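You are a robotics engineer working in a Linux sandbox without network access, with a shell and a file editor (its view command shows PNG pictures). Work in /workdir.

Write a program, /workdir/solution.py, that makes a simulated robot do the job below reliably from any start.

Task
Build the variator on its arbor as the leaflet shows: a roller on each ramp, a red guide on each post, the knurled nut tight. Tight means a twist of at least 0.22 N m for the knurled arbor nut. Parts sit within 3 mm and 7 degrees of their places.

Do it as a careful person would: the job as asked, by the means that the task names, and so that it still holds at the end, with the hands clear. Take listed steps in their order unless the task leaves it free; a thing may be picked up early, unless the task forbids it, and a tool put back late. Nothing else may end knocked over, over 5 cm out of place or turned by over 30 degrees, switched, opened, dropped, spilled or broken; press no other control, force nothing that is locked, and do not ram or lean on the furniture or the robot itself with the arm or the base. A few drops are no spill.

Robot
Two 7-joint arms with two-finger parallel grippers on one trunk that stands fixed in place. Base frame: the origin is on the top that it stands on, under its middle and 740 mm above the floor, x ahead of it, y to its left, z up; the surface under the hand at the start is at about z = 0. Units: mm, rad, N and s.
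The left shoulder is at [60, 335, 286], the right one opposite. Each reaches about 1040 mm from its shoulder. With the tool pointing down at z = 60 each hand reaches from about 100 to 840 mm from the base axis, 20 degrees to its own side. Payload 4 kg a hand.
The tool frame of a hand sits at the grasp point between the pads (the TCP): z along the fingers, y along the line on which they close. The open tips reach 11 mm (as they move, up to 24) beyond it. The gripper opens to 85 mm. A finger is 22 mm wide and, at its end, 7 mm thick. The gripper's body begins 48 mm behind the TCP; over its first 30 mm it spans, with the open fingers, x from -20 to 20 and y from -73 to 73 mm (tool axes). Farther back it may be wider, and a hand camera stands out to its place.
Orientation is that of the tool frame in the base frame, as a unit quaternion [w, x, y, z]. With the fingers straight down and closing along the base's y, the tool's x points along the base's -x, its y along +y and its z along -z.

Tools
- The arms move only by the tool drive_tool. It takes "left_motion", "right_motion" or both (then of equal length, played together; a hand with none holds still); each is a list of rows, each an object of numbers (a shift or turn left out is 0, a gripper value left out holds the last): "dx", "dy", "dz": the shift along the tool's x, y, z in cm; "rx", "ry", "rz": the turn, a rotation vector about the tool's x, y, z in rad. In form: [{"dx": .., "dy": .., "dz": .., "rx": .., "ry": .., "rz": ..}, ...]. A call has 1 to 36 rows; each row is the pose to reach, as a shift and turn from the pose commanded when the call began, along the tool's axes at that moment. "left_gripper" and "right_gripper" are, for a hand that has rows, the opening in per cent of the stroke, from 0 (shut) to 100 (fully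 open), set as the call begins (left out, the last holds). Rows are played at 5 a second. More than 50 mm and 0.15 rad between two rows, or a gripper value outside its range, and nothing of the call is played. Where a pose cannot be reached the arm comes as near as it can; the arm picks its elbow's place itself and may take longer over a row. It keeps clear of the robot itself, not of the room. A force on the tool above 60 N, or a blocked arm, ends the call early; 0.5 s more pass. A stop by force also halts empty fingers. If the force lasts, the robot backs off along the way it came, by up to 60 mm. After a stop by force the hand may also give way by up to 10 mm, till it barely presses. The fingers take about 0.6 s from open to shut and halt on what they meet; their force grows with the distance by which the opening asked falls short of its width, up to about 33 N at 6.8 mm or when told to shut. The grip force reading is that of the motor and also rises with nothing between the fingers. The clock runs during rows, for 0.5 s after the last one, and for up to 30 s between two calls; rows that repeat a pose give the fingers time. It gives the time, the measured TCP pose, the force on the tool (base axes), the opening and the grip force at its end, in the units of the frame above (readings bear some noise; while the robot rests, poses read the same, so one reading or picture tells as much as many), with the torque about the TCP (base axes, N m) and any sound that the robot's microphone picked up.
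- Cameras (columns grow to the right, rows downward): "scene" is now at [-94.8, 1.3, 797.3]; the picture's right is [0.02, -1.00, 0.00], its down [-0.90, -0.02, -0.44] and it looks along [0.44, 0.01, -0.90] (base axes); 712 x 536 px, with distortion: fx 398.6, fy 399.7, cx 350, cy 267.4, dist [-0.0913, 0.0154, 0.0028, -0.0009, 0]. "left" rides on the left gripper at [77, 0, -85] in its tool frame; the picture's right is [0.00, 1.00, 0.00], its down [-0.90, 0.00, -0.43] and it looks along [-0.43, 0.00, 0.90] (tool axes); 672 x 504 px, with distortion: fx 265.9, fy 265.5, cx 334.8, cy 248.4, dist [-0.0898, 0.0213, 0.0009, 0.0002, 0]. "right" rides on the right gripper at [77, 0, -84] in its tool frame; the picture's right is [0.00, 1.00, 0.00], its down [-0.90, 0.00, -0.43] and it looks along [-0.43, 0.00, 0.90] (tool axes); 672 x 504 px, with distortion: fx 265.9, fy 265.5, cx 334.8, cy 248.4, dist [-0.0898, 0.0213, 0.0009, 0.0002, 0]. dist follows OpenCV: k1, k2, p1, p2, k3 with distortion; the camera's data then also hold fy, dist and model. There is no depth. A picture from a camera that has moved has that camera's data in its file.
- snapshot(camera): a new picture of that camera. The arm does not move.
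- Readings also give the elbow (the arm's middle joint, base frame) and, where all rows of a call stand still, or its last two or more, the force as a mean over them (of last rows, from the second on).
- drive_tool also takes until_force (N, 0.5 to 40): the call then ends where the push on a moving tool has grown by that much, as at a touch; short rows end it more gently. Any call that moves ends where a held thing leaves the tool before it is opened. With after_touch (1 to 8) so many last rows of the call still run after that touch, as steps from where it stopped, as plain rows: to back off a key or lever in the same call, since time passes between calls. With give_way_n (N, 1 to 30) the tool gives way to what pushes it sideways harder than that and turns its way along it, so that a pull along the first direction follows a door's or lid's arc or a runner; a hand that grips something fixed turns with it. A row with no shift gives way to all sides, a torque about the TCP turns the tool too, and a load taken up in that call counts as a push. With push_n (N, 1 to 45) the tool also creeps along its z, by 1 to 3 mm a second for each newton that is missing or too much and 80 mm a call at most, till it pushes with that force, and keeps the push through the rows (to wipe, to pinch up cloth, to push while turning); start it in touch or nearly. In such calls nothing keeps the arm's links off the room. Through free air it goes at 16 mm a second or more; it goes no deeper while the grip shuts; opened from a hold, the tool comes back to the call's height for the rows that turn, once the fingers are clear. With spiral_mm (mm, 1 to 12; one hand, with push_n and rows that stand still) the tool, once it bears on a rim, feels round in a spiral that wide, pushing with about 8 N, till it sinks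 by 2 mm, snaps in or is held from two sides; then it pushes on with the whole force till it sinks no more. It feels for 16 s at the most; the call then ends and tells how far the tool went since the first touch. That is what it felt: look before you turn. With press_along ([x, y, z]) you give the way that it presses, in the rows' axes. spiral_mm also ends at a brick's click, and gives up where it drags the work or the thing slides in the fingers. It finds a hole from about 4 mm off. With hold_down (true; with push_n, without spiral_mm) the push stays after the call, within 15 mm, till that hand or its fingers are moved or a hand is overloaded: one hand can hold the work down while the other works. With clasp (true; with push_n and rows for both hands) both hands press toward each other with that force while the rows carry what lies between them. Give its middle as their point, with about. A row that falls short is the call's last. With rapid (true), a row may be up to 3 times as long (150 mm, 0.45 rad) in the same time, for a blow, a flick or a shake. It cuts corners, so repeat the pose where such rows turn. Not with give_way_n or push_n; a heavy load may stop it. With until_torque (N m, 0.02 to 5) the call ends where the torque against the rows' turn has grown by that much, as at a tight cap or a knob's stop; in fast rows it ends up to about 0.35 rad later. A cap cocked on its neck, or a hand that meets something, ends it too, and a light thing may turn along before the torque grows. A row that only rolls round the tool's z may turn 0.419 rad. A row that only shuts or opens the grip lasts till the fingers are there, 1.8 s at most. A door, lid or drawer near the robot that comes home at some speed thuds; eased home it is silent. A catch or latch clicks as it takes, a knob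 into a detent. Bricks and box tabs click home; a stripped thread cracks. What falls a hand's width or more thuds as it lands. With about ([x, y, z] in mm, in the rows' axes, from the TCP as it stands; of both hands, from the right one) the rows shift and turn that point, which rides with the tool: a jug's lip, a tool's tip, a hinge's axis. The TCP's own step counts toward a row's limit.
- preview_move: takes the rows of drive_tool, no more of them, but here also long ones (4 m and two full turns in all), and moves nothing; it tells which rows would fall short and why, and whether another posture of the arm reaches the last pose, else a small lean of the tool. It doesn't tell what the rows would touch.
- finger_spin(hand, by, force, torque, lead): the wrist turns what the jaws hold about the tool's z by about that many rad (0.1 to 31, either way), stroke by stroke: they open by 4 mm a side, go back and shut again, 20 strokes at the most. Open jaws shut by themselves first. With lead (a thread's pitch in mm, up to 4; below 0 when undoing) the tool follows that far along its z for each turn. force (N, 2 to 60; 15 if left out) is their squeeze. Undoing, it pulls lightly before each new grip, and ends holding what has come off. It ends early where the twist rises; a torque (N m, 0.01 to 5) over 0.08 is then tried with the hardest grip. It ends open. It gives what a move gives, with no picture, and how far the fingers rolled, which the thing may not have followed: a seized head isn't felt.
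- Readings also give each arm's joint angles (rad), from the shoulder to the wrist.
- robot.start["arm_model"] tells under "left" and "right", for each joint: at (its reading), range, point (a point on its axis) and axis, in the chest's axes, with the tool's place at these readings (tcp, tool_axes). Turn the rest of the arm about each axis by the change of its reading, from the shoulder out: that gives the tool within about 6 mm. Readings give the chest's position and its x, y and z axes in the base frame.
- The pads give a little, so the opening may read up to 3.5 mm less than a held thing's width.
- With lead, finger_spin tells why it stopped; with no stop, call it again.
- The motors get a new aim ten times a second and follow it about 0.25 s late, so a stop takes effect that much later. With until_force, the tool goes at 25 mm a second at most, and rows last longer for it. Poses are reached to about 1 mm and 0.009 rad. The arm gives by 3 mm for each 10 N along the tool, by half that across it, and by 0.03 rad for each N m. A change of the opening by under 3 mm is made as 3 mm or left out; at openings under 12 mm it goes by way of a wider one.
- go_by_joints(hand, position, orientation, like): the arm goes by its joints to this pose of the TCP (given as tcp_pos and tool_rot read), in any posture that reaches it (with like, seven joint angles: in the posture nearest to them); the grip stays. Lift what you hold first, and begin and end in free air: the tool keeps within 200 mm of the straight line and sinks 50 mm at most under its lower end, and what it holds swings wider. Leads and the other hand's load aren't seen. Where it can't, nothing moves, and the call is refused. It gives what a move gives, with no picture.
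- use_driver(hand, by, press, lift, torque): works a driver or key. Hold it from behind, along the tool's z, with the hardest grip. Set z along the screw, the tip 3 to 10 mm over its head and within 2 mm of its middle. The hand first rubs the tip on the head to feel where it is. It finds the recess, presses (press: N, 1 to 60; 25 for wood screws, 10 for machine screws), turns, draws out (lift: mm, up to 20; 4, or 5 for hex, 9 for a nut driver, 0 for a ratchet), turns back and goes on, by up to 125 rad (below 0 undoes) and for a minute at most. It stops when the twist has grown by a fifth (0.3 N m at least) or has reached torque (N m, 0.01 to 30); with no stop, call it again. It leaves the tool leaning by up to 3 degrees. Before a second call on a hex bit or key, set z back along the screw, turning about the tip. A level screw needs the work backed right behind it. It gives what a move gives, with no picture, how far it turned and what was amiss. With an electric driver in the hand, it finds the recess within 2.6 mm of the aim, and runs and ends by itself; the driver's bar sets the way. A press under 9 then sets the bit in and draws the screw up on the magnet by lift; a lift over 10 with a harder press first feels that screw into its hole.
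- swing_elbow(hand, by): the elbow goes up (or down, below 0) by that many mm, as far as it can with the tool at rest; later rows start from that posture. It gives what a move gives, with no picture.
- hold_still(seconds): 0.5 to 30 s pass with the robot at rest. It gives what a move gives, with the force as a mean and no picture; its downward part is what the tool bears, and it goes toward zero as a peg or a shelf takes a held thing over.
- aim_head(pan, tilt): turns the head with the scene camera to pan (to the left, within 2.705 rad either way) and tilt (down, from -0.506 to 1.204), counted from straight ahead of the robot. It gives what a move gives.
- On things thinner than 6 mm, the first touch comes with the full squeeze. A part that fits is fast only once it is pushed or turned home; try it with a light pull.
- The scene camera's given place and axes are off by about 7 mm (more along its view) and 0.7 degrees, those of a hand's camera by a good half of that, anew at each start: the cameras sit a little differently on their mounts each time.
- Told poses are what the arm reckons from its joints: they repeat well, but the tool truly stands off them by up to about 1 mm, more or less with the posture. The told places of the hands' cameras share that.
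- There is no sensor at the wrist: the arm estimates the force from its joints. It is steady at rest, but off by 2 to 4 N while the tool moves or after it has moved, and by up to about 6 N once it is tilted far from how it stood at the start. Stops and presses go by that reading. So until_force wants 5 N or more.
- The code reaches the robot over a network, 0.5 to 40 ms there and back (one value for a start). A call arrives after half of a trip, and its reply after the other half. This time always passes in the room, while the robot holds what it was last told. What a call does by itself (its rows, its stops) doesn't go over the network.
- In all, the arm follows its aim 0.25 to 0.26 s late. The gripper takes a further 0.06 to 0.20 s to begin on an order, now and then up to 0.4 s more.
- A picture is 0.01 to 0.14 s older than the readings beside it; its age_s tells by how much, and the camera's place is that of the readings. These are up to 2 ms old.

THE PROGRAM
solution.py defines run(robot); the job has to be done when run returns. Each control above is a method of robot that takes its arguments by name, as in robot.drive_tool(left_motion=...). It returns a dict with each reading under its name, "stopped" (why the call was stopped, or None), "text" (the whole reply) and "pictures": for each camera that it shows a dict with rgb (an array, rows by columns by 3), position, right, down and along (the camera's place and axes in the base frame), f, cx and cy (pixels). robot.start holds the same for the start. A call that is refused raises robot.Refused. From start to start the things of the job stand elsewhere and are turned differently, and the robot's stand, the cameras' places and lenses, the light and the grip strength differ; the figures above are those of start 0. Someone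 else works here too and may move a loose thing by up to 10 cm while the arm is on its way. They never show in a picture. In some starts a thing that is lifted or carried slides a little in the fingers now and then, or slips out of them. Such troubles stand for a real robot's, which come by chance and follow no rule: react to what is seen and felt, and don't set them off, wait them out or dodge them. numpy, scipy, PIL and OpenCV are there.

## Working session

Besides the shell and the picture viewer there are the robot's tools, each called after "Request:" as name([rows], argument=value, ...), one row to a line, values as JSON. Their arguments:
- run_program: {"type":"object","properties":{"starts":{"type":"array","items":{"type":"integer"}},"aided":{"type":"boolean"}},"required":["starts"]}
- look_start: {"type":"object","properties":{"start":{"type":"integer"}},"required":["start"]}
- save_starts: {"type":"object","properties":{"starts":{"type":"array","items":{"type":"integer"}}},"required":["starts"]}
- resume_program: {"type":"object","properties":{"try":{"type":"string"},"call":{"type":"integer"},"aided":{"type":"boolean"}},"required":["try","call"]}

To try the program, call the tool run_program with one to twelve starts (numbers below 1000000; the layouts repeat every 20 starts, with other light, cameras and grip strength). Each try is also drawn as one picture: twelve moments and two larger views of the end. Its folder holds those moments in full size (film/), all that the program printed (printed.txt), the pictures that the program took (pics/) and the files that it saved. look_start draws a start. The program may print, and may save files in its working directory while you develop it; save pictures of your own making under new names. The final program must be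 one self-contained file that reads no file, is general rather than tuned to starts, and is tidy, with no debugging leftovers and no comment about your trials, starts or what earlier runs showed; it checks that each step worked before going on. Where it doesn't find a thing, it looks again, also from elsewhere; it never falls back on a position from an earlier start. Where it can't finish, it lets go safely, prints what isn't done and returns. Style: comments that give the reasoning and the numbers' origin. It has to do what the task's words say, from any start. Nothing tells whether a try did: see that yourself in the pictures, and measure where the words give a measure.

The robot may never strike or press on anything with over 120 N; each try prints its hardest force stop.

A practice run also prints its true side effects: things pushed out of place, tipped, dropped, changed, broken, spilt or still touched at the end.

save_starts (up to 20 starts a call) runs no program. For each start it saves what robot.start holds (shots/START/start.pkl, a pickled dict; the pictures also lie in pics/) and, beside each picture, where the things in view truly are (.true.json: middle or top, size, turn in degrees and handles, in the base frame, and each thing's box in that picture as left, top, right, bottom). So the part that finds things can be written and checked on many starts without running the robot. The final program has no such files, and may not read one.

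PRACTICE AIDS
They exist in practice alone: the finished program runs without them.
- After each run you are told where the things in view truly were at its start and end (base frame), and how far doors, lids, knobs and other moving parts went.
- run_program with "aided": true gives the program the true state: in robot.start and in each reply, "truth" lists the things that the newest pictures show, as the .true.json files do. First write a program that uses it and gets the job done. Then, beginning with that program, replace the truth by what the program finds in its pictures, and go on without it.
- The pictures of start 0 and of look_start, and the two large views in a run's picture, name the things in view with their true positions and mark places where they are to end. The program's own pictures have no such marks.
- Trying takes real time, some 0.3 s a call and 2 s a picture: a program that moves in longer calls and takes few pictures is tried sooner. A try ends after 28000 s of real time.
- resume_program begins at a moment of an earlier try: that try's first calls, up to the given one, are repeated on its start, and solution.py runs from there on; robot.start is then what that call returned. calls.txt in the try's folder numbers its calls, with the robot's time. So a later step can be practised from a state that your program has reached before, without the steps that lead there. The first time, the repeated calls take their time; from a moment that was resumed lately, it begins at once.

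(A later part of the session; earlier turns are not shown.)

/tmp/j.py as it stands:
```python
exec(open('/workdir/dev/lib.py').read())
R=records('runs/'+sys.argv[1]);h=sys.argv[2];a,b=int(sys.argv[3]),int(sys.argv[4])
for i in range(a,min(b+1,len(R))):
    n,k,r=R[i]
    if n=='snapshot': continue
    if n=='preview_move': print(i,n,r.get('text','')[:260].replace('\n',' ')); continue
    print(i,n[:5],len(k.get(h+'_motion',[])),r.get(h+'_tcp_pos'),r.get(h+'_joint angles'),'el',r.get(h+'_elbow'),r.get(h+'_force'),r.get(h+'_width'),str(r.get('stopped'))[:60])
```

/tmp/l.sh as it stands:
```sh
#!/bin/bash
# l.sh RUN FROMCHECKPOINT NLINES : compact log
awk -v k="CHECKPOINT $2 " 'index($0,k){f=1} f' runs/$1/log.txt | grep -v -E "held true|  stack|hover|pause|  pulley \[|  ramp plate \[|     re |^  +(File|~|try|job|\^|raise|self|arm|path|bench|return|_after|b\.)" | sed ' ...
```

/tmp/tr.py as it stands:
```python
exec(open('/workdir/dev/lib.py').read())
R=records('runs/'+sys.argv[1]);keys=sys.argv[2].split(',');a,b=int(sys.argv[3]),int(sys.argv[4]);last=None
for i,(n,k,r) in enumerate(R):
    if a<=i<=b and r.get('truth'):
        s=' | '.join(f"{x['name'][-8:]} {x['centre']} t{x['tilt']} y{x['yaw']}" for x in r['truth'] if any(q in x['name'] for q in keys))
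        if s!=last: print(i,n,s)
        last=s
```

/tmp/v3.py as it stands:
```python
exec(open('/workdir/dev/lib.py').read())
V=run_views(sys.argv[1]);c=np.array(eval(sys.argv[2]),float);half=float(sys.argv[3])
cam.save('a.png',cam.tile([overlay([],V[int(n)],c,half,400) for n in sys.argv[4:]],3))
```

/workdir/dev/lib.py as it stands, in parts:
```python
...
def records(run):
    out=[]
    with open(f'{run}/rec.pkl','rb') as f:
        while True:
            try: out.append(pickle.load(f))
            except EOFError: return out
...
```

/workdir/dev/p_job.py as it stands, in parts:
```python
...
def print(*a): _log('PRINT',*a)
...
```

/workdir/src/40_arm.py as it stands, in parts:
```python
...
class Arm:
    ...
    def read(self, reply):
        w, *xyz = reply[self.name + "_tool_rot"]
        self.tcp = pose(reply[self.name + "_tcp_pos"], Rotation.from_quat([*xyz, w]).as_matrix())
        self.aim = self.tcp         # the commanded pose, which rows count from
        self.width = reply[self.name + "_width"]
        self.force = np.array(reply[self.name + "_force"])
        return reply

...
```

```bash
cd /workdir && grep -E "^\[(65[0-9]|660) " runs/017_start0/log.txt | cut -c1-150; /tmp/l.sh 017_start7 10 5; python /tmp/j.py 017_start7 left 464 493 | cut -c1-330 | awk 'NR<6 || NR%6==0';  /tmp/l.sh 017_start12 1 4; python /tmp/j.py 017_start12 right 134 148 | cut -c1-330
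```

```text
[650 742s]   pause [ 0.35 -0.29 14.92]
[651 744s]    stop: drive_tool stopped in row 6 (left hand): the force on the tool changed by as much as was asked; the commanded pose now lies on the
[651 744s]   down True [ 0.85 -0.69  6.22] [0.1 0.1 3. ]
[654 745s]   load 0.53 [-0.02 -0.26  0.05] [-0.03  0.16 -0.15] w 17.9
[654 745s]      held true-est [ 0.15 -0.23 -0.08] tilt 0 yaw -176.0 est tilt 0
[654 745s]   stack [0.19 0.06 0.  ]
[654 745s]   pulley [-0.59 -0.44  0.  ] 4.1 -> 6.9 deg 0.25
[656 748s]   pause [-3.18  0.33 15.38]
[657 749s]    stop: drive_tool stopped in row 3 (left hand): the force on the tool changed by as much as was asked; the commanded pose now lies on the
[657 749s]   down True [-3.08  0.23 15.38] [ 0.1 -1.1  1.1]
[660 750s]   load 0.52 [-0.09 -0.07  0.01] [-0.05  0.51  0.31] w 17.9
[660 750s]      held true-est [-0.61 -0.11  0.29] tilt 1 yaw -174.0 est tilt 1
[660 750s]   stack [-0.13  0.01  0.  ]
[660 750s]   pulley [ 0.39 -0.09  0.  ] 8.1 -> 41.0 deg 0.16
[456 505s] CHECKPOINT 10 missing [] cpu 137
[467 519s] FOUND guide [ 141.84 -290.2 8.5 ] tilt 0 yaw -102.2 m 0.61 true-est [0.16 0.2 0.5 ] tilt 0 yaw -102.0
[467 519s] plan left cost 6.5 span 18 seat rise 0.75 lean 0.52 [10.12 -0. 25.57]
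[493 529s] PRINT no clear way for the left arm
[505 540s] FOUND guide [ 141.78 -290.13 8.5 ] tilt 0 yaw -102.2 m 0.61 true-est [0.22 0.13 0.5 ] tilt 0 yaw -102.0
465 preview_move every row is in reach
466 drive 0 [309.7, 580.1, 286.1] [-0.194, 0.154, 0.695, 1.794, -0.101, 1.236, 0.127] el [126.0, 350.0, 701.2] [0.1, -0.4, -0.2] 84.7 None
468 preview_move every row is in reach
469 drive 0 [309.9, 579.9, 286.0] [-0.194, 0.154, 0.695, 1.794, -0.101, 1.236, 0.127] el [126.0, 350.0, 701.2] [-0.1, -0.5, -0.2] 84.7 None
470 preview_move left hand would fall short: row 35 (row 35: the arm would meet the robot's body; short by 8.0 mm and 0.0 rad; no clear posture reaches the last pose from here; it does with the tool turned by [0.052, 0.227, -0.122] rad about the base axes)
471 preview_move left hand would fall short: row 35 (row 35: the arm would meet the robot's body; short by 14.0 mm and 0.0 rad; no clear posture reaches the last pose from here; it does with the tool turned by [0.052, 0.227, -0.122] rad about the base axes)
477 preview_move every row is in reach
483 preview_move left hand would fall short: row 21 (row 21: the arm would meet the robot's body; short by 5.0 mm and 0.0 rad; no clear posture reaches the last pose from here; it does with the tool turned by [0.052, 0.227, -0.14] rad about the base axes)
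489 preview_move left hand would fall short: row 21 (row 21: the arm would meet the robot's body; short by 14.0 mm and 0.0 rad; no clear posture reaches the last pose from here; it does with the tool turned by [0.052, 0.227, -0.14] rad about the base axes)
[126 172s] CHECKPOINT 1 missing [] cpu 84
[138 186s] FOUND drive boss [170.79 372.34 28.5 ] tilt 0 yaw -125.1 m 0.65 true-est [-0.79 -0.34 0.5 ] tilt 0 yaw -89.0
[138 186s] plan right cost 2.0 span 24 seat rise 0.0 lean 0.00 [ 0. -0. 22.83]
[148 194s] PRINT no clear way for the right arm
134 drive 0 [309.9, -578.8, 287.4] [-1.374, 0.194, -0.7, 1.759, 0.134, 1.239, -0.148] el [68.0, -406.9, 699.0] [0.4, 0.0, 0.2] 85.1 None
136 preview_move every row is in reach
137 drive 0 [309.9, -578.8, 287.4] [-1.374, 0.194, -0.7, 1.759, 0.134, 1.239, -0.148] el [68.0, -406.9, 699.0] [0.3, 0.0, 0.2] 85.1 None
139 preview_move every row is in reach
140 drive 0 [309.9, -578.8, 287.4] [-1.372, 0.194, -0.7, 1.759, 0.134, 1.239, -0.148] el [68.0, -406.9, 699.0] [0.3, -0.1, 0.1] 85.1 None
141 preview_move right hand would fall short: row 33, 34, 35 (row 33: the arm would meet the other arm; short by 7.0 mm and 0.0 rad; no clear posture reaches the last pose from here)
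142 preview_move right hand would fall short: row 33, 34, 35 (row 33: the arm would meet the other arm; short by 11.0 mm and 0.017 rad; no clear posture reaches the last pose from here)
143 preview_move every row is in reach
144 drive 13 [458.4, -198.5, 198.3] [-0.314, 0.565, -0.96, 1.737, 0.511, 1.119, -0.457] el [267.0, -406.0, 644.0] [0.4, -0.6, 0.4] 85.1 None
145 preview_move right hand would fall short: row 20, 21 (row 20: the arm would meet the other arm; short by 15.0 mm and 0.017 rad; no clear posture reaches the last pose from here)
146 preview_move right hand would fall short: row 20, 21 (row 20: the arm would meet the other arm; short by 16.0 mm and 0.017 rad; no clear posture reaches the last pose from here)
147 preview_move right hand would fall short: row 20, 21 (row 20: the arm would meet the other arm; short by 18.0 mm and 0.017 rad; no clear posture reaches the last pose from here)
148 preview_move right hand would fall short: row 20, 21 (row 20: the arm would meet the other arm; short by 25.0 mm and 0.017 rad; no clear posture reaches the last pose from here)
```

```bash
cd /workdir && awk '/CHECKPOINT 0 /{f=1} f' runs/017_start10/log.txt | head -48 | sed 's/  */ /g' | cut -c1-170; python /tmp/tr.py 017_start10 spacer 100 240
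```

```text
[88 96s] CHECKPOINT 0 missing [] cpu 83
[97 131s] FOUND spacer [264.3 230.86 22.5 ] tilt 0 yaw 122.2 m 0.70 true-est [ 0.7 -0.86 0.5 ] tilt 0 yaw -90.0
[97 131s] plan right cost 1.7 span 36 seat rise 0.75 lean 0.00 [-0. 0. 20.32]
[103 143s] hover [0.81 0.15 0. ] score 0.74
[106 148s] grip [ 0.29 0.09 -0.12] width 35.1 36 [1.6 0.7 0.1]
[108 150s] held true-est [-0.76 -0.49 -0.5 ] tilt 0 yaw -90.0 est tilt 0
[110 151s] stop: drive_tool stopped in row 3 (right hand): the held thing left the tool; the commanded pose is now the measured one
[110 151s] PRINT the right arm was held up: stopped in row 3 (right hand): the held thing left the tool; the commanded pose is now the measured one
[120 157s] PRINT The spacer is not where it was; looking round there.
[138 170s] FOUND spacer [276.93 223.32 23.92] tilt 11 yaw -9.6 m 0.56 true-est [-0.93 -0.32 -0.92] tilt 31 yaw -100.0
[138 170s] plan right cost 1.5 span 36 seat rise 0.75 lean 0.20 [ 0. 0. 20.32]
[141 175s] hover [0.51 0.91 0. ] score 0.59
[144 180s] grip [-0.23 -7.09 3.94] width 5.2 36 [ -2.2 -14.6 12.3]
[144 180s] PRINT the jaws shut to 5 mm on the spacer
[155 189s] FOUND spacer [295.78 239.48 14.5 ] tilt 0 yaw -145.5 m 0.88 true-est [-0.78 -0.48 0.5 ] tilt 0 yaw -162.0
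[155 189s] plan right cost 1.3 span 36 seat rise 0.0 lean 0.00 [-0. 0. 22.12]
[158 193s] hover [-0.76 0.16 0. ] score 0.72
[161 197s] grip [-0.31 0.76 0.48] width 34.8 36 [-0.6 -1. 2.2]
[163 199s] held true-est [-0.54 -0.11 0.2 ] tilt 0 yaw -161.0 est tilt 0
[166 201s] load 0.57 [-0.17 -0.51 0.03] [ 0.06 -0.48 0. ] w 34.8
[166 201s] held true-est [-1.12 -0.01 0.09] tilt 0 yaw -165.0 est tilt 0
[166 201s] stack [0.26 0.08 0. ]
[166 201s] put seat [360.17 91.11 54.5 ] rise 0.0 lean 0.00
[168 203s] pause [ 0.03 0.1 64.36]
[169 206s] stop: drive_tool stopped in row 11 (right hand): the force on the tool changed by as much as was asked; the commanded pose now lies on the row's line, as far a
[169 206s] down True [ 0.43 1.1 33.06] [ 2.2 3.9 -4.3]
[171 221s] stop: drive_tool stopped in row 1 (right hand): it sank and bears again, or is held from two sides; the commanded pose is now the measured one
[171 221s] spiral [ 1.03 1.9 31.06] [-0.5 0.9 2.3]
[173 235s] stop: drive_tool stopped in row 1 (right hand): it sank and bears again, or is held from two sides; the commanded pose is now the measured one
[173 235s] spiral [ 2.13 3.7 28.96] [0.4 0.6 2.3]
[175 250s] stop: drive_tool stopped in row 1 (right hand): it sank and bears again, or is held from two sides; the commanded pose is now the measured one
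[175 250s] spiral [ 3.03 4.8 25.46] [0.2 0.4 1.3]
[175 250s] PRINT the spacer did not go into its seat
[186 258s] PRINT The spacer is not where it was; looking round there.
[195 265s] PRINT Looking for the spacer all over the bench.
[239 304s] PRINT the spacer was not found
[240 335s] PRINT Looking for the spacer all over the bench.
[272 363s] PRINT the spacer was not found
[273 394s] PRINT Looking for the spacer all over the bench.
[317 434s] PRINT the spacer was not found
[318 465s] PRINT Looking for the spacer all over the bench.
[359 529s] PRINT the spacer was not found
[360 531s] PRINT Looking for the spacer all over the bench.
[404 569s] PRINT the spacer was not found
[405 600s] PRINT Looking for the spacer all over the bench.
[446 664s] PRINT the spacer was not found
[447 665s] PRINT Looking for the spacer all over the bench.
[491 703s] PRINT the spacer was not found
100 preview_move s spacer [265.0, 230.0, 23.0] t0 y-90.0
107 drive_tool s spacer [264.0, 230.0, 53.0] t0 y-90.0
109 preview_move s spacer [264.0, 230.0, 52.0] t0 y-90.0
110 drive_tool s spacer [276.0, 223.0, 23.0] t31 y-100.0
144 drive_tool s spacer [276.0, 216.0, 30.0] t88 y-178.0
145 drive_tool s spacer [276.0, 216.0, 29.0] t90 y171.0
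146 drive_tool s spacer [295.0, 239.0, 15.0] t0 y-162.0
161 drive_tool s spacer [294.0, 239.0, 15.0] t0 y-161.0
162 drive_tool s spacer [294.0, 239.0, 45.0] t0 y-161.0
165 drive_tool s spacer [359.0, 90.0, 128.0] t0 y-165.0
167 drive_tool s spacer [360.0, 90.0, 126.0] t0 y-165.0
168 drive_tool s spacer [360.0, 90.0, 119.0] t0 y-165.0
169 drive_tool s spacer [360.0, 91.0, 55.0] t0 y-163.0
```

```bash
cd /workdir && /tmp/l.sh 017_start4 10 120 150
```

```text
[515 579s] CHECKPOINT 10 missing [] cpu 142
[524 588s] FOUND guide [ 177.11 -203.42 6. ] tilt 90 yaw 74.6 m 0.62 true-est [-1.11 -0.58 -0. ] tilt 90 yaw -146.0
[524 588s] plan left cost 27.3 span 18 stage rise 0.0 lean 0.00 [-4.25 -0. 21.89]
[530 610s] grip [0.74 0.55 0.11] width 18.0 18 [ 0.3 0.9 -0.3]
[535 618s] load 0.43 [0.14 0.01 0.06] [ 0.03 -0.22 -0.36] w 18.0
[535 618s] put stage [ 180. -108. 6.] rise 0.0 lean 0.00
[538 622s] down False [-0.04 -0.69 -0.96] [ 0.4 2.1 -0.2]
[550 630s] FOUND guide [ 180.39 -108.57 6. ] tilt 90 yaw 77.2 m 0.59 true-est [-0.39 -0.43 -0. ] tilt 90 yaw -23.0
[550 630s] plan left cost 12.4 span 18 stage rise 0.0 lean 0.52 [ 0.32 -0. 26.22]
[556 648s] grip [-0.63 -0.23 0.33] width 18.0 18 [-2.4 0.8 -0.7]
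[560 652s] stop: drive_tool  7 (left hand): the held thing left the tool
[560 652s] PRINT the left arm was held up:  7 (left hand): the held thing left the tool
[570 659s] PRINT The guide is not where it was; looking round there.
[588 688s] FOUND guide [ 254.55 -242.56 18. ] tilt 90 yaw -1.6 m 0.50 true-est [-1.55 -0.44 -0. ] tilt 90 yaw -39.0
[588 688s] plan right cost 13.2 span 18 stage rise 0.0 lean 0.52 [ 0.32 0. 26.22]
[597 715s] grip [ 0.46 0.18 -0.47] width 18.0 18 [-0.3 -0.5 0.9]
[602 723s] load 0.62 [0.02 0.32 0.01] [ 0.03 -0.14 -0.32] w 18.0
[602 723s] put stage [531. 315. 9.76] rise 0.0 lean 0.79
[605 727s] down False [ 0.33 -0.26 -1.22] [-0.3 0. -0.3]
[620 744s] FOUND guide [527.66 313.59 8.5 ] tilt 0 yaw -160.0 m 0.58 true-est [ 0.34 -0.59 0.5 ] tilt 0 yaw -158.0
[620 744s] plan left cost 0.8 span 18 seat rise 0.0 lean 0.00 [ 0. 0. 26.14]
[626 766s] grip [0.11 0.49 0.36] width 18.0 18 [ 1.3 -0.5 0. ]
[631 772s] load 0.62 [-0.13 -0.1 0.03] [0.02 0.3 0.19] w 18.0
[631 772s] put seat [323.04 94.34 93.5 ] rise 0.0 lean 0.00
[634 778s] down False [ 0.12 -0.71 -0.62] [-0.1 -0.5 1.6]
[646 787s] FOUND guide [323.86 94.25 94.29] tilt 0 yaw 174.3 m 0.65 true-est [-0.86 -0.25 -0.29] tilt 0 yaw 175.0
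[646 787s] seat off [ 0.97 -0.2 0.79] angle 0.5
[646 787s] CHECKPOINT 11 missing [] cpu 224
[655 797s] FOUND guide [ 338.99 -180.12 20.5 ] tilt 0 yaw 77.4 m 0.61 true-est [-0.99 -0.88 0.5 ] tilt 0 yaw 78.0
[655 797s] plan left cost 1.0 span 18 seat rise 0.0 lean 0.00 [-0. -0. 26.14]
[661 806s] grip [0.84 0.25 0.16] width 18.0 18 [ 1. -1.2 -1.4]
[666 812s] load 0.64 [ 0.18 -0.09 0.04] [ 0.02 -0.21 -0.12] w 18.0
[666 812s] put seat [382.75 122.18 93.5 ] rise 0.0 lean 0.00
[669 817s] down False [-0.21 0.22 -0.34] [-0.5 1.2 1.8]
[681 827s] FOUND guide [382.75 121.62 95.24] tilt 0 yaw 55.0 m 0.61 true-est [-0.75 -0.62 -1.24] tilt 0 yaw 55.0
[681 827s] seat off [ 1.86 -1.98 1.74] angle 3.4
[681 827s] plan left cost 1.3 span 18 seat rise 0.0 lean 0.00 [ 0. 0. 26.14]
[687 840s] grip [ 0.26 -0.03 0.62] width 18.0 18 [-1.2 -1.6 -0.1]
[692 846s] load 0.50 [-0.52 0.01 -0.09] [-0.05 0.21 0.41] w 18.0
[692 846s] put seat [377.01 55.66 93.5 ] rise 0.0 lean 0.00
[695 852s] down False [ 0.49 0.28 -0.27] [0.5 0.4 0.1]
[707 861s] FOUND guide [377.3 56.56 94.48] tilt 0 yaw -64.0 m 0.55 true-est [-1.3 -0.56 -0.48] tilt 0 yaw -65.0
[707 861s] seat off [-0.34 0.34 0.98] angle 0.8
[707 861s] CHECKPOINT 11 missing [] cpu 237
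[716 870s] FOUND guide [323.12 93.84 94.54] tilt 0 yaw 174.5 m 0.53 true-est [-0.12 0.16 -0.54] tilt 0 yaw 175.0
[716 870s] seat off [ 0.41 -0.19 1.04] angle 0.5
[716 870s] CHECKPOINT 12 missing [] cpu 241
[725 880s] FOUND guide [ 397.95 -199.12 20.5 ] tilt 0 yaw -76.3 m 0.58 true-est [-0.95 -0.88 0.5 ] tilt 0 yaw -77.0
[725 880s] plan left cost 1.1 span 18 seat rise 0.0 lean 0.00 [-0. -0. 26.14]
[731 887s] grip [-0.45 0.29 -0.04] width 18.0 18 [1.3 0.1 0.5]
[736 894s] load 0.41 [ 0.82 -0.03 0.27] [-0.03 0.11 0.3 ] w 18.0
[736 894s] put seat [383.08 123.96 94.25] rise 0.75 lean 0.00
[739 899s] down False [ 0.11 -0.42 -0.42] [1.1 0. 1.5]
[751 908s] FOUND guide [383.48 123. 94.13] tilt 0 yaw 55.8 m 0.70 true-est [-0.48 -1. -0.13] tilt 0 yaw 55.0
[751 908s] seat off [0.51 0.38 0.63] angle 0.7
[751 908s] CHECKPOINT 13 missing [] cpu 247
[760 919s] FOUND washer [ 436.26 -184.2 21.5 ] tilt 0 yaw -38.4 m 0.79 true-est [-1.26 -0.8 0.5 ] tilt 0 yaw -90.0
[760 919s] plan left cost 0.4 span 30 seat rise 0.25 lean 0.00 [-0. -0. 21.41]
[766 925s] grip [ 0.18 -0.02 0.09] width 29.4 30 [-0.1 -0.3 -1.3]
[771 930s] load 0.59 [-0.69 0.03 0.01] [ 0.02 1.26 -0. ] w 29.4
[771 930s] put seat [360.56 91.84 103.75] rise 0.25 lean 0.01
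[774 934s] down False [ 0.05 -1. 0.44] [-1.9 1.3 3. ]
[786 943s] FOUND washer [360.53 91.24 103. ] tilt 0 yaw -125.3 m 0.76 true-est [-0.53 -0.24 1. ] tilt 0 yaw -81.0
[786 943s] seat off [-0.04 -0.6 -0.5 ] angle 0.0
[786 943s] CHECKPOINT 14 missing [] cpu 251
[795 951s] FOUND nut [263.55 290.44 19.5 ] tilt 0 yaw 131.8 m 0.70 true-est [ 0.45 -0.44 0.5 ] tilt 0 yaw -71.0
[795 951s] plan right cost 1.0 span 34 seat rise 0.0 lean 0.00 [ 0. -0. 18.54]
[804 967s] grip [-0.63 0.07 0.56] width 33.5 34 [-1.1 1.3 1.4]
[809 972s] load 0.38 [-0.26 0.12 -0.22] [-0.02 -1.9 -0. ] w 33.5
[809 972s] put seat [360.8 90.78 112.5 ] rise 0.0 lean 0.02
[811 976s] stop: drive_tool  10 (right hand): touch
[811 976s] nut down True [-0.39 -0.45 8.22] [-1.2 0.7 1.2]
[813 1042s] spin [-0.19 -0.25 5.12] [-1. 0. -0.2] 49.9 {'stopped': None, 'time_s': 1042.1, 'fingers rolled': 16.232, 'strokes': 6, 'pictures': {}}
[815 1103s] spin [-0.39 -0.65 3.02] [0.5 0. 1.3] 49.9 {'stopped': None, 'time_s': 1103.0, 'fingers rolled': 12.566, 'strokes': 5, 'pictures': {}}
[817 1157s] stop: finger_spin the twist at the wrist rose to the torque asked for
[817 1157s] spin [-1.09 -0.45 1.42] [ 0.2 1.4 -0.8] 49.3 {'stopped': 'the twist at the wrist rose to the torque asked for', 'time_s': 1156.6, 'fingers
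[828 1165s] FOUND nut [360.35 90.86 113.27] tilt 0 yaw 105.9 m 0.60 true-est [-0.35 -0.86 -1.27] tilt 0 yaw -83.0
[828 1165s] seat off [-0.45 0.08 0.77] angle 0.0
[828 1165s] CHECKPOINT 14 missing [] cpu 256
[837 1172s] FOUND guide [323.05 94.48 94.48] tilt 0 yaw 175.0 m 0.63 true-est [-0.05 -0.48 -1.48] tilt 0 yaw 175.0
[837 1172s] plan right cost 0.7 span 18 stage rise 0.0 lean 0.00 [-0. -0. 26.14]
[843 1181s] grip [ 0.13 0.32 -0.43] width 18.0 18 [0.6 0.4 0.2]
[848 1185s] load 0.63 [-0.4 0.23 -0.04] [ 0.08 0.33 -0.36] w 18.0
[848 1185s] put stage [302.48 96.93 93.5 ] rise 0.0 lean 0.00
[851 1189s] down False [ 0.38 0.41 -1.67] [ 0.7 1.6 -0.3]
[863 1196s] PRINT The guide is not where it was; looking round there.
[881 1227s] FOUND guide [148.68 154.93 9. ] tilt 90 yaw -70.3 m 0.62 true-est [ 0.32 -0.93 -0. ] tilt 90 yaw -69.0
[881 1227s] plan right cost 14.9 span 12 stage rise 0.0 lean 0.26 [-4. 0. 21.2]
[888 1256s] grip [0.49 0.28 0.06] width 12.1 12 [-0.2 1.5 -0.7]
[893 1263s] load 0.48 [-0.57 0.36 -0.18] [0.01 0.56 0.25] w 12.1
[893 1263s] put stage [405. 387. 21.76] rise 0.0 lean 1.04
[896 1267s] down False [-0.05 -0.02 -0.29] [-0.7 -0.2 -2. ]
[911 1284s] FOUND guide [405.12 385.27 20.5 ] tilt 0 yaw -157.6 m 0.61 true-est [-0.12 -0.27 0.5 ] tilt 0 yaw -157.0
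[911 1284s] plan left cost 0.5 span 18 stage rise 0.0 lean 0.00 [ 0. -0. 26.14]
[917 1300s] grip [-0.34 -0.21 0.86] width 18.0 18 [ 0.7 0.4 -1.4]
[922 1306s] load 0.63 [-0.31 -0.2 -0.03] [-0.01 0.35 0.31] w 18.0
[922 1306s] put stage [234.08 110.4 93.5 ] rise 0.0 lean 0.00
[925 1310s] down False [ 0.14 -0.21 -1.07] [ 0.5 -0.3 -2.4]
[937 1317s] PRINT The guide is not where it was; looking round there.
[955 1340s] FOUND guide [234.16 109.98 20.5 ] tilt 0 yaw 169.6 m 0.59 true-est [-1.16 0.02 0.5 ] tilt 0 yaw 169.0
[955 1340s] plan right cost 1.1 span 18 stage rise 0.0 lean 0.00 [ 0. -0. 26.14]
[964 1357s] grip [ 0.05 -0.06 0.26] width 18.0 18 [-0.1 -0.1 0.1]
[969 1361s] load 0.61 [ 0.61 -0.02 0.22] [ 0.05 -0.32 -0.19] w 18.0
[969 1361s] put stage [234.08 110.4 93.5 ] rise 0.0 lean 0.00
[972 1365s] down False [-0.27 0.45 -0.22] [-0.7 -0.4 1.1]
[983 1380s] PRINT no view of the guide
[992 1392s] PRINT no view of the guide
[1002 1397s] PRINT The guide is not where it was; looking round there.
[1020 1441s] FOUND guide [232.99 111.55 20.5 ] tilt 0 yaw 171.7 m 0.48 true-est [ 0.01 -0.55 0.5 ] tilt 0 yaw 171.0
[1020 1441s] plan right cost 0.5 span 18 stage rise 0.0 lean 0.00 [-0. -0. 26.14]
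[1026 1450s] grip [-0.18 0.79 -0.24] width 18.0 18 [-1. 1.1 1.2]
[1031 1454s] load 0.64 [-0.47 0.16 -0.09] [ 0.1 0.16 -0.54] w 18.0
[1031 1454s] put stage [234.08 110.4 93.5 ] rise 0.0 lean 0.00
[1034 1458s] down False [ 0.81 0.3 -1.01] [-0.6 1.1 -1.2]
[1052 1476s] PRINT The guide is not where it was; looking round there.
[1070 1517s] FOUND guide [376.03 56.57 97.77] tilt 90 yaw 116.7 m 0.48 true-est [-0.03 -0.57 -4.77] tilt 0 yaw -64.0
[1070 1517s] PRINT no way was found to move the guide
[1080 1552s] FOUND guide [376.15 56.3 94.44] tilt 0 yaw -63.9 m 0.65 true-est [-0.15 -0.3 -1.44] tilt 0 yaw -64.0
[1080 1552s] PRINT no way was found to move the guide
[1090 1577s] FOUND guide [376.19 56.35 93.45] tilt 0 yaw -63.6 m 0.67 true-est [-0.19 -0.35 -0.45] tilt 0 yaw -64.0
```

```bash
cd /workdir && cat > /tmp/s.py <<'EOF'
exec(open('/workdir/dev/lib.py').read())
for run in sorted(glob.glob('runs/0*'))[-int(sys.argv[1]):]:
    try: R=records(run)
    except Exception: continue
    t0={};p0={};w={};n=0;out=[];dist={}
    for i,(name,k,r) in enumerate(R):
        if name!='drive_tool' or 'time_s' not in r: continue
        for h in('left','right'):
            if h+'_motion' not in k: continue
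            g=k.get(h+'_gripper');W=r[h+'_width'];P=np.array(r[h+'_tcp_pos'])
            if g==0: t0[h]=r['time_s'];p0[h]=P;w[h]=W;n+=1;dist[h]=0;last=P
            elif g is not None: t0.pop(h,None)
            elif h in t0:
                dist[h]+=np.linalg.norm(P-last);last=P
                if abs(W-w[h])>2 or 'left the tool' in str(r['stopped']):
                    out.append(f"   #{n} call {i} dt {r['time_s']-t0[h]:.1f} dist {dist[h]:.0f} at {P} from {p0[h]} w {w[h]}->{W} {str(r['stopped'])[11:50]}");t0.pop(h)
    if n>2: print(run,n,'grips');print('\n'.join(out)) if out else 0
EOF
python /tmp/s.py 24
```

```text
runs/011_start0 6 grips
runs/013_start0 7 grips
runs/014_start0 4 grips
   #1 call 19 dt 4.5 dist 225 at [364.1  46.4 163.4] from [255.2 -91.2  48.6] w 14.0->0.0 row 9 (left hand): the held thing left 
runs/015_start1 13 grips
runs/015_start3 7 grips
   #3 call 173 dt 3.5 dist 112 at [358.9 189.3 160.3] from [355.5 227.5  57.5] w 31.9->0.0 row 4 (right hand): the held thing left
runs/015_start6 8 grips
   #1 call 102 dt 2.1 dist 30 at [263.7 229.9  72.6] from [263.9 230.2  42.5] w 35.7->0.0 row 8 (right hand): the held thing left
   #7 call 292 dt 3.1 dist 61 at [264.8 -73.7 101.5] from [254.3 -91.9  48.8] w 13.9->0.0 row 3 (right hand): the held thing left
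runs/016_start1 15 grips
   #15 call 618 dt 190.3 dist 378 at [359.7  90.3 161.4] from [164.  310.8  25.4] w 33.6->50.4 
runs/016_start3 20 grips
   #14 call 551 dt 3.8 dist 140 at [ 442.7 -127.2  123.4] from [ 452.8 -224.9   45.6] w 18.0->0.0 row 6 (right hand): the held thing left
   #15 call 589 dt 4.3 dist 198 at [404.4 -14.8 148.6] from [ 451.  -158.8   46. ] w 18.0->0.0 row 8 (right hand): the held thing left
   #20 call 787 dt 189.6 dist 251 at [360.6  90.6 162.5] from [451.2 223.6  37.8] w 34.1->49.9 
runs/016_start6 12 grips
runs/017_start0 21 grips
runs/017_start10 3 grips
   #1 call 110 dt 3.5 dist 94 at [296.3 194.7 115.1] from [265.4 231.1  42.7] w 35.1->0.0 row 3 (right hand): the held thing left
   #3 call 169 dt 9.2 dist 254 at [361.4  92.6 110.2] from [294.7 240.4  37.1] w 34.8->14.4 row 11 (right hand): the force on the t
runs/017_start11 18 grips
   #10 call 443 dt 4.8 dist 225 at [359.1  90.4 157. ] from [413.8 -79.4  50.3] w 25.1->0.0 row 9 (right hand): the held thing left
   #16 call 701 dt 4.3 dist 219 at [312.2 143.2 144.7] from [176.1 238.3  26. ] w 33.2->0.0 row 7 (right hand): the held thing left
   #17 call 750 dt 187.9 dist 215 at [359.7  90.5 163.4] from [277.1 180.7  38.2] w 32.7->50.5 
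runs/017_start16 17 grips
   #16 call 668 dt 189.1 dist 349 at [360.1  40.2 161.5] from [175.3 227.1  25.8] w 33.8->50.4 
runs/017_start17 17 grips
   #16 call 679 dt 202.9 dist 334 at [360.5  91.1 163.1] from [171.7 -72.2  26.5] w 33.7->50.0 
runs/017_start2 16 grips
runs/017_start4 26 grips
   #3 call 172 dt 2.2 dist 30 at [529.8 316.5  70.3] from [529.7 316.3  40.6] w 23.6->21.1 
   #14 call 560 dt 4.2 dist 180 at [ 294.5 -222.    80.1] from [ 192.4 -113.9   29.2] w 18.0->0.0 row 7 (left hand): the held thing left 
   #21 call 819 dt 191.6 dist 303 at [358.8  90.4 162.8] from [263.3 289.6  38.6] w 33.5->49.3 
runs/017_start5 18 grips
   #17 call 676 dt 201.9 dist 301 at [359.5  90.6 162.3] from [192.  225.1  26.7] w 33.5->50.5 
runs/017_start7 10 grips
runs/017_start8 20 grips
   #6 call 285 dt 3.9 dist 115 at [300.1 -21.3  97.7] from [255.7 -90.8  50.2] w 13.9->0.0 row 5 (right hand): the held thing left
   #19 call 762 dt 191.0 dist 307 at [360.3  90.9 160.5] from [184.5 220.1  26. ] w 33.3->50.5 
```

```bash
cd /workdir && grep -n -B8 -A10 "60 N\|above 60\|force on the tool was" runs/017_start8/log.txt | sed 's/  */ /g' | cut -c1-210 | head -50; grep -h "stop:" runs/017_*/log.txt | sed 's/.*stop: //; s/row [0-9]*//; s/(left hand)//; s/(right hand)//' | cut -c1-90 | sort | uniq -c; grep -E "TORQUE|UNDO|^\[[0-9]* [0-9]*s\] \[\(" runs/017_start{5,8,11,16,17}/log.txt | cut -c1-330
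```

```text
266-[653 722s] FOUND washer [ 434.8 -185.19 21.5 ] tilt 0 yaw -40.2 m 0.71 true-est [0.2 0.19 0.5 ] tilt 0 yaw -90.0
267-[653 722s] plan left cost 0.4 span 30 seat rise 0.25 lean 0.00 [ 0. -0. 21.41]
268-[656 724s] hover [-0.14 0.27 0. ] score 0.63
269-[659 728s] grip [-1.46 -3.58 5.49] width 0.0 30 [-2.8 -3. 6.3]
270-[659 728s] PRINT the jaws shut to 0 mm on the washer
271-[670 737s] FOUND washer [ 436.42 -184.49 21.5 ] tilt 0 yaw -33.3 m 0.69 true-est [0.58 0.49 0.5 ] tilt 0 yaw -75.0
272-[670 737s] plan left cost 0.4 span 30 seat rise 0.25 lean 0.00 [ 0. -0. 21.41]
273-[673 739s] hover [-0.11 0.12 0. ] score 0.54
274:[676 744s] stop: drive_tool stopped in row 1 (left hand): the force on the tool passed its limit at 60 N (the readings are from after the stop); the commanded pose is now the measured one
275-[676 744s] grip [ 1.08 -2.94 8.29] width 0.0 30 [-0.7 -0.1 1. ]
276-[676 744s] PRINT the jaws shut to 0 mm on the washer
277-[687 754s] FOUND washer [ 438.26 -177.06 22.33] tilt 41 yaw 72.1 m 0.59 true-est [-0.26 0.06 -0.33] tilt 40 yaw -79.0
278-[687 754s] plan left cost 2.2 span 30 seat rise 0.25 lean 0.45 [-0. 0. 21.41]
279-[690 759s] hover [-0.15 0.37 0. ] score 0.56
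280-[693 763s] grip [-0.46 0.48 -0.09] width 27.7 30 [ 0.7 -1.6 1. ]
281-[695 765s] held true-est [-0.61 0.16 0.66] tilt 40 yaw -79.0 est tilt 41
282-[698 769s] load 0.49 [-0.7 0.17 -0.13] [-0.13 0.34 0.23] w 27.7
283-[698 769s] held true-est [-1.15 0.13 0.04] tilt 2 yaw -7.0 est tilt 0
284-[698 769s] stack [ 0.1 -0.54 0. ]
--
305-[749 826s] held true-est [-0.3 -0.23 0.1 ] tilt 0 yaw 154.0 est tilt 0
306-[752 830s] load 0.45 [-0.71 -0.04 -0.21] [ 0.05 -1.84 0. ] w 33.3
307-[752 830s] held true-est [ 0.25 -0.25 -0.1 ] tilt 0 yaw 70.0 est tilt 0
308-[752 830s] stack [-0.27 0.53 0. ]
309-[752 830s] pulley [0.18 0.48 0. ] 2.3 -> 2.4 deg 0.74
310-[752 830s] put seat [359.82 90.65 112.5 ] rise 0.0 lean 0.02
311-[754 834s] stop: drive_tool stopped in row 9 (right hand): the force on the tool changed by as much as was asked; the commanded pose now lies on the row's line, as far along as the tool go
312-[754 834s] nut down True [0.17 0.17 7.42] [0.9 0.4 0.9]
313:[756 899s] spin [-0.03 -0.03 4.22] [-1.2 0.9 0. ] 50.5 {'stopped': None, 'time_s': 898.9, 'stops so far': '1, the hardest at 60 N', 'fingers rolled': 16.232, 'strokes': 6, 'pictures': {}}
314-[757 899s] held true-est [ 0.4 -0.25 -0.28] tilt 0 yaw -135.0 est tilt 2
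315:[758 959s] spin [0.77 0.27 2.12] [0.7 0.1 0.5] 50.5 {'stopped': None, 'time_s': 958.6, 'stops so far': '1, the hardest at 60 N', 'fingers rolled': 12.566, 'strokes': 5, 'pictures': {}}
316-[759 959s] held true-est [ 0.96 -0.02 0.61] tilt 0 yaw -135.0 est tilt 2
317-[760 1013s] stop: finger_spin the twist at the wrist rose to the torque asked for
318:[760 1013s] spin [ 0.37 -0.43 -0.48] [ 0.9 0.1 -0.6] 50.5 {'stopped': 'the twist at the wrist rose to the torque asked for', 'time_s': 1013.4, 'stops so far': '1, the hardest at 60 N', 'fingers rolled': 8.7
319-[761 1013s] held true-est [-0.18 0.23 0.01] tilt 0 yaw 60.0 est tilt 0
320-[771 1022s] pulley [-0.06 -0.2 0. ] 2.4 -> 2.4 deg 0.76
321-[771 1022s] re 0.64 [ 0.13 -0.53 0.26]
322-[771 1022s] re 0.69 [-0.98 -0.66 0.11]
323-[771 1022s] re 0.71 [0.17 0.2 0.28]
324-[771 1022s] FOUND nut [359.97 90.41 113.23] tilt 0 yaw 14.4 m 0.61 true-est [ 0.03 -0.41 -1.23] tilt 0 yaw 60.0
325-[771 1022s] seat off [ 0.15 -0.25 0.73] angle 0.0
326-[771 1022s] CHECKPOINT 15 missing [] cpu 187
327-[791 1045s] TORQUE 1 [-0.03 0.18 0.27 0.25 0.23 0.29 0.27 0.18 0.14 0.16 0.15 0.06 0.27 0.3 0.29] [ 0. 0.27 1.43 2.95 4.29 4.92 6.53 8.05 8.95 10.29 11.63 12.44 14.23 14.67 15.75]
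      3 drive_tool stopped in  : it sank and bears again, or is held from two sides; the commanded
     22 drive_tool stopped in  : the force on the tool changed by as much as was asked; the comman
      1 drive_tool stopped in  : the force on the tool passed its limit at 60 N (the readings are 
      6 drive_tool stopped in  : the held thing left the tool; the commanded pose is now the measu
      3 finger_spin it has come off its thread and is still held
      6 finger_spin the twist at the wrist rose to the torque asked for
runs/017_start5/log.txt:[705 989s] TORQUE 1 [ 0.    0.21  0.05  0.2   0.25  0.23  0.16  0.23  0.21  0.14 -0.04  0.08  0.09  0.09  0.07] [ 0.    0.89  2.06  3.13  4.29  5.82  6.98  8.32  9.39 10.92 12.07 12.89 14.41 15.49 17.01]
runs/017_start8/log.txt:[791 1045s] TORQUE 1 [-0.03  0.18  0.27  0.25  0.23  0.29  0.27  0.18  0.14  0.16  0.15  0.06  0.27  0.3   0.29] [ 0.    0.27  1.43  2.95  4.29  4.92  6.53  8.05  8.95 10.29 11.63 12.44 14.23 14.67 15.75]
runs/017_start11/log.txt:[779 1107s] TORQUE -1 [-0.19 -0.35 -0.33 -0.36 -0.24 -0.28 -0.16 -0.3  -0.2  -0.26 -0.28 -0.23 -0.26 -0.21 -0.23] [  0.    -0.09  -1.61  -2.78  -3.94  -5.28  -6.45  -7.61  -9.13 -10.57 -11.19 -12.63 -14.07 -15.4  -16.84]
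runs/017_start11/log.txt:[781 1177s] UNDO [0.32 0.13 3.06] 51.3 ['time_s: 1177.3', 'fingers rolled: -12.758', 'strokes: 6']
runs/017_start11/log.txt:[782 1177s] [([360.0, 90.0, 115.0], 0)]
runs/017_start11/log.txt:[783 1246s] UNDO [ 0.22 -0.77  5.56] 50.5 ['time_s: 1246.5', 'fingers rolled: -12.566', 'strokes: 5']
runs/017_start11/log.txt:[784 1246s] [([360.0, 90.0, 117.0], 0)]
runs/017_start11/log.txt:[785 1316s] UNDO [ 0.82 -0.07  8.06] 50.5 ['time_s: 1315.6', 'fingers rolled: -12.566', 'strokes: 5']
runs/017_start11/log.txt:[786 1316s] [([360.0, 90.0, 120.0], 0)]
runs/017_start11/log.txt:[787 1335s] UNDO [ 0.82 -0.77 13.86] 32.7 ['time_s: 1334.8', 'fingers rolled: -3.142', 'strokes: 2', 'stopped: it has come off its thread and is still held']
runs/017_start11/log.txt:[788 1335s] [([360.0, 90.0, 126.0], 2)]
runs/017_start16/log.txt:[697 991s] TORQUE -1 [ 0.04 -0.39 -0.37 -0.18 -0.37 -0.33 -0.32 -0.28 -0.26 -0.23 -0.23 -0.17 -0.21 -0.19 -0.21] [  0.    -0.45  -1.34  -3.13  -3.76  -5.54  -6.08  -7.42  -8.77 -10.11 -11.27 -12.61 -13.78 -15.39 -16.46]
runs/017_start16/log.txt:[699 1060s] UNDO [-0.22 -0.33  3.06] 50.4 ['time_s: 1059.9', 'fingers rolled: -12.933', 'strokes: 6']
runs/017_start16/log.txt:[700 1060s] [([360.0, 40.0, 115.0], 0)]
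runs/017_start16/log.txt:[701 1129s] UNDO [-0.32 -0.43  4.86] 50.4 ['time_s: 1129.1', 'fingers rolled: -12.566', 'strokes: 5']
runs/017_start16/log.txt:[702 1129s] [([360.0, 40.0, 117.0], 0)]
runs/017_start16/log.txt:[703 1199s] UNDO [ 0.18 -0.63  7.66] 50.4 ['time_s: 1199.0', 'fingers rolled: -12.566', 'strokes: 5']
runs/017_start16/log.txt:[704 1199s] [([360.0, 40.0, 120.0], 0)]
runs/017_start16/log.txt:[705 1218s] UNDO [-0.32 -0.83 13.06] 32.8 ['time_s: 1218.0', 'fingers rolled: -3.142', 'strokes: 2', 'stopped: it has come off its thread and is still held']
runs/017_start16/log.txt:[706 1218s] [([360.0, 40.0, 126.0], 1)]
runs/017_start17/log.txt:[708 961s] TORQUE -1 [ 0.21  0.09  0.11  0.02 -0.12 -0.17 -0.12 -0.11 -0.27 -0.3  -0.29 -0.23 -0.22 -0.24 -0.23] [  0.    -0.63  -1.9   -2.97  -4.17  -5.25  -6.07  -7.15  -7.97  -9.04 -10.88 -11.71 -12.97 -14.43 -15.25]
runs/017_start17/log.txt:[710 1032s] UNDO [ 0.06 -0.87  2.46] 50.3 ['time_s: 1031.5', 'fingers rolled: -13.107', 'strokes: 6']
runs/017_start17/log.txt:[711 1032s] [([360.0, 90.0, 115.0], 0)]
runs/017_start17/log.txt:[712 1102s] UNDO [-0.74 -0.77  5.66] 50.3 ['time_s: 1101.8', 'fingers rolled: -12.566', 'strokes: 5']
runs/017_start17/log.txt:[713 1102s] [([360.0, 90.0, 117.0], 0)]
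runs/017_start17/log.txt:[714 1172s] UNDO [-1.24 -0.67  8.26] 50.3 ['time_s: 1172.5', 'fingers rolled: -12.566', 'strokes: 5']
runs/017_start17/log.txt:[715 1172s] [([360.0, 91.0, 120.0], 0)]
runs/017_start17/log.txt:[716 1208s] UNDO [-0.14  0.03 14.86] 32.6 ['time_s: 1208.5', 'fingers rolled: -6.283', 'strokes: 3', 'stopped: it has come off its thread and is still held']
runs/017_start17/log.txt:[717 1208s] [([360.0, 91.0, 126.0], 1)]
```

```bash
cd /workdir && python /tmp/j.py 017_start8 left 655 660; python /tmp/j.py 017_start8 left 672 677; python /tmp/tr.py 017_start8 washer 655 695;  python /tmp/v3.py runs/017_start8 "(435,-185,20)" 35 647 650 653 656 664 667 670 673 681 684 687 690; grep -h -A3 "FOUND washer" runs/01[67]*/log.txt | grep -E "grip|plan" | sed 's/  */ /g'
```

```text
655 drive 4 [435.3, -185.5, 74.2] [0.796, 1.021, -0.346, 1.009, 0.316, 1.154, -0.147] el [314.0, 78.1, 508.0] [0.5, -2.1, -1.6] 37.3 None
657 drive 3 [434.2, -184.5, 66.3] [0.801, 1.03, -0.339, 1.014, 0.321, 1.145, -0.154] el [313.9, 76.1, 504.0] [1.0, -1.4, -0.6] 37.3 None
658 drive 6 [434.5, -185.4, 43.5] [0.805, 1.061, -0.332, 1.025, 0.326, 1.105, -0.157] el [317.9, 70.0, 493.0] [1.2, -2.0, 1.3] 37.3 None
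659 drive 1 [433.2, -188.5, 48.4] [0.806, 1.054, -0.335, 1.021, 0.323, 1.108, -0.155] el [316.9, 70.8, 495.1] [-2.8, -3.0, 6.3] 0.0 None
660 drive 1 [433.4, -188.3, 48.6] [0.805, 1.054, -0.335, 1.021, 0.321, 1.108, -0.155] el [316.9, 70.8, 495.1] [-0.1, -1.5, 1.1] 2.0 None
672 drive 7 [436.4, -184.7, 74.8] [0.864, 1.004, -0.176, 1.005, 0.161, 1.147, -0.707] el [294.0, 64.3, 512.9] [0.2, -1.1, -1.2] 37.6 None
674 drive 3 [436.5, -184.3, 66.8] [0.864, 1.011, -0.175, 1.014, 0.162, 1.129, -0.709] el [295.9, 62.8, 510.2] [0.1, -1.0, 0.0] 37.6 None
675 drive 6 [436.3, -184.0, 43.3] [0.866, 1.042, -0.169, 1.03, 0.164, 1.084, -0.71] el [298.9, 58.1, 499.0] [0.3, -0.5, -0.6] 37.6 None
676 drive 1 [437.4, -187.3, 51.2] [0.864, 1.031, -0.173, 1.021, 0.161, 1.093, -0.707] el [298.1, 59.0, 502.9] [-0.7, -0.1, 1.0] 0.0 stopped in row 1 (left hand): the force on the tool passed i
677 drive 1 [437.3, -187.3, 51.4] [0.864, 1.031, -0.173, 1.023, 0.161, 1.093, -0.709] el [298.1, 59.0, 502.9] [-0.3, 0.0, 0.1] 1.7 None
655 drive_tool r washer [435.0, -185.0, 22.0] t0 y-90.0
659 drive_tool r washer [437.0, -184.0, 22.0] t0 y-75.0
676 drive_tool r washer [438.0, -176.0, 27.0] t0 y-80.0
677 drive_tool r washer [438.0, -177.0, 26.0] t1 y-84.0
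678 drive_tool r washer [438.0, -177.0, 22.0] t40 y-79.0
693 drive_tool r washer [438.0, -176.0, 22.0] t40 y-79.0
694 drive_tool r washer [438.0, -177.0, 52.0] t40 y-79.0
[559 605s] plan left cost 0.3 span 30 seat rise 0.25 lean 0.00 [-0. 0. 20.71]
[565 611s] grip [-0.04 0.26 0.29] width 29.3 30 [0.7 0.6 0.2]
[702 771s] plan right cost 0.4 span 30 seat rise 0.25 lean 0.00 [ 0. 0. 20.71]
[708 778s] grip [ 0.32 -0.24 -0.81] width 27.9 30 [ 0.3 -0.1 2.8]
[653 793s] plan left cost 0.3 span 30 seat rise 0.25 lean 0.00 [ 0. 0. 21.41]
[659 799s] grip [-0.93 0.06 0.89] width 29.7 30 [ 0.8 1.5 -1. ]
[609 723s] plan left cost 0.6 span 30 seat rise 0.25 lean 0.00 [ 0. 0. 21.41]
[615 730s] grip [ 0.51 -0.31 0.59] width 28.1 30 [ 1.3 -2. 1.5]
[590 640s] plan left cost 0.3 span 30 seat rise 0.25 lean 0.00 [ 0. -0. 21.41]
[596 646s] grip [ 0.18 -0.4 0.29] width 29.9 30 [-2.1 0.6 0.4]
[640 699s] plan left cost 0.3 span 30 seat rise 0.25 lean 0.00 [ 0. -0. 21.41]
[646 706s] grip [-0.37 0.44 0.39] width 29.7 30 [-0.3 -0.4 1.2]
[760 919s] plan left cost 0.4 span 30 seat rise 0.25 lean 0.00 [-0. -0. 21.41]
[766 925s] grip [ 0.18 -0.02 0.09] width 29.4 30 [-0.1 -0.3 -1.3]
[617 711s] plan left cost 0.5 span 30 seat rise 0.25 lean 0.00 [ 0. 0. 21.41]
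[623 717s] grip [ 0.3 -0.2 0.59] width 29.5 30 [0.3 0. 0.9]
[653 722s] plan left cost 0.4 span 30 seat rise 0.25 lean 0.00 [ 0. -0. 21.41]
[659 728s] grip [-1.46 -3.58 5.49] width 0.0 30 [-2.8 -3. 6.3]
[670 737s] plan left cost 0.4 span 30 seat rise 0.25 lean 0.00 [ 0. -0. 21.41]
[687 754s] plan left cost 2.2 span 30 seat rise 0.25 lean 0.45 [-0. 0. 21.41]
[693 763s] grip [-0.46 0.48 -0.09] width 27.7 30 [ 0.7 -1.6 1. ]
```

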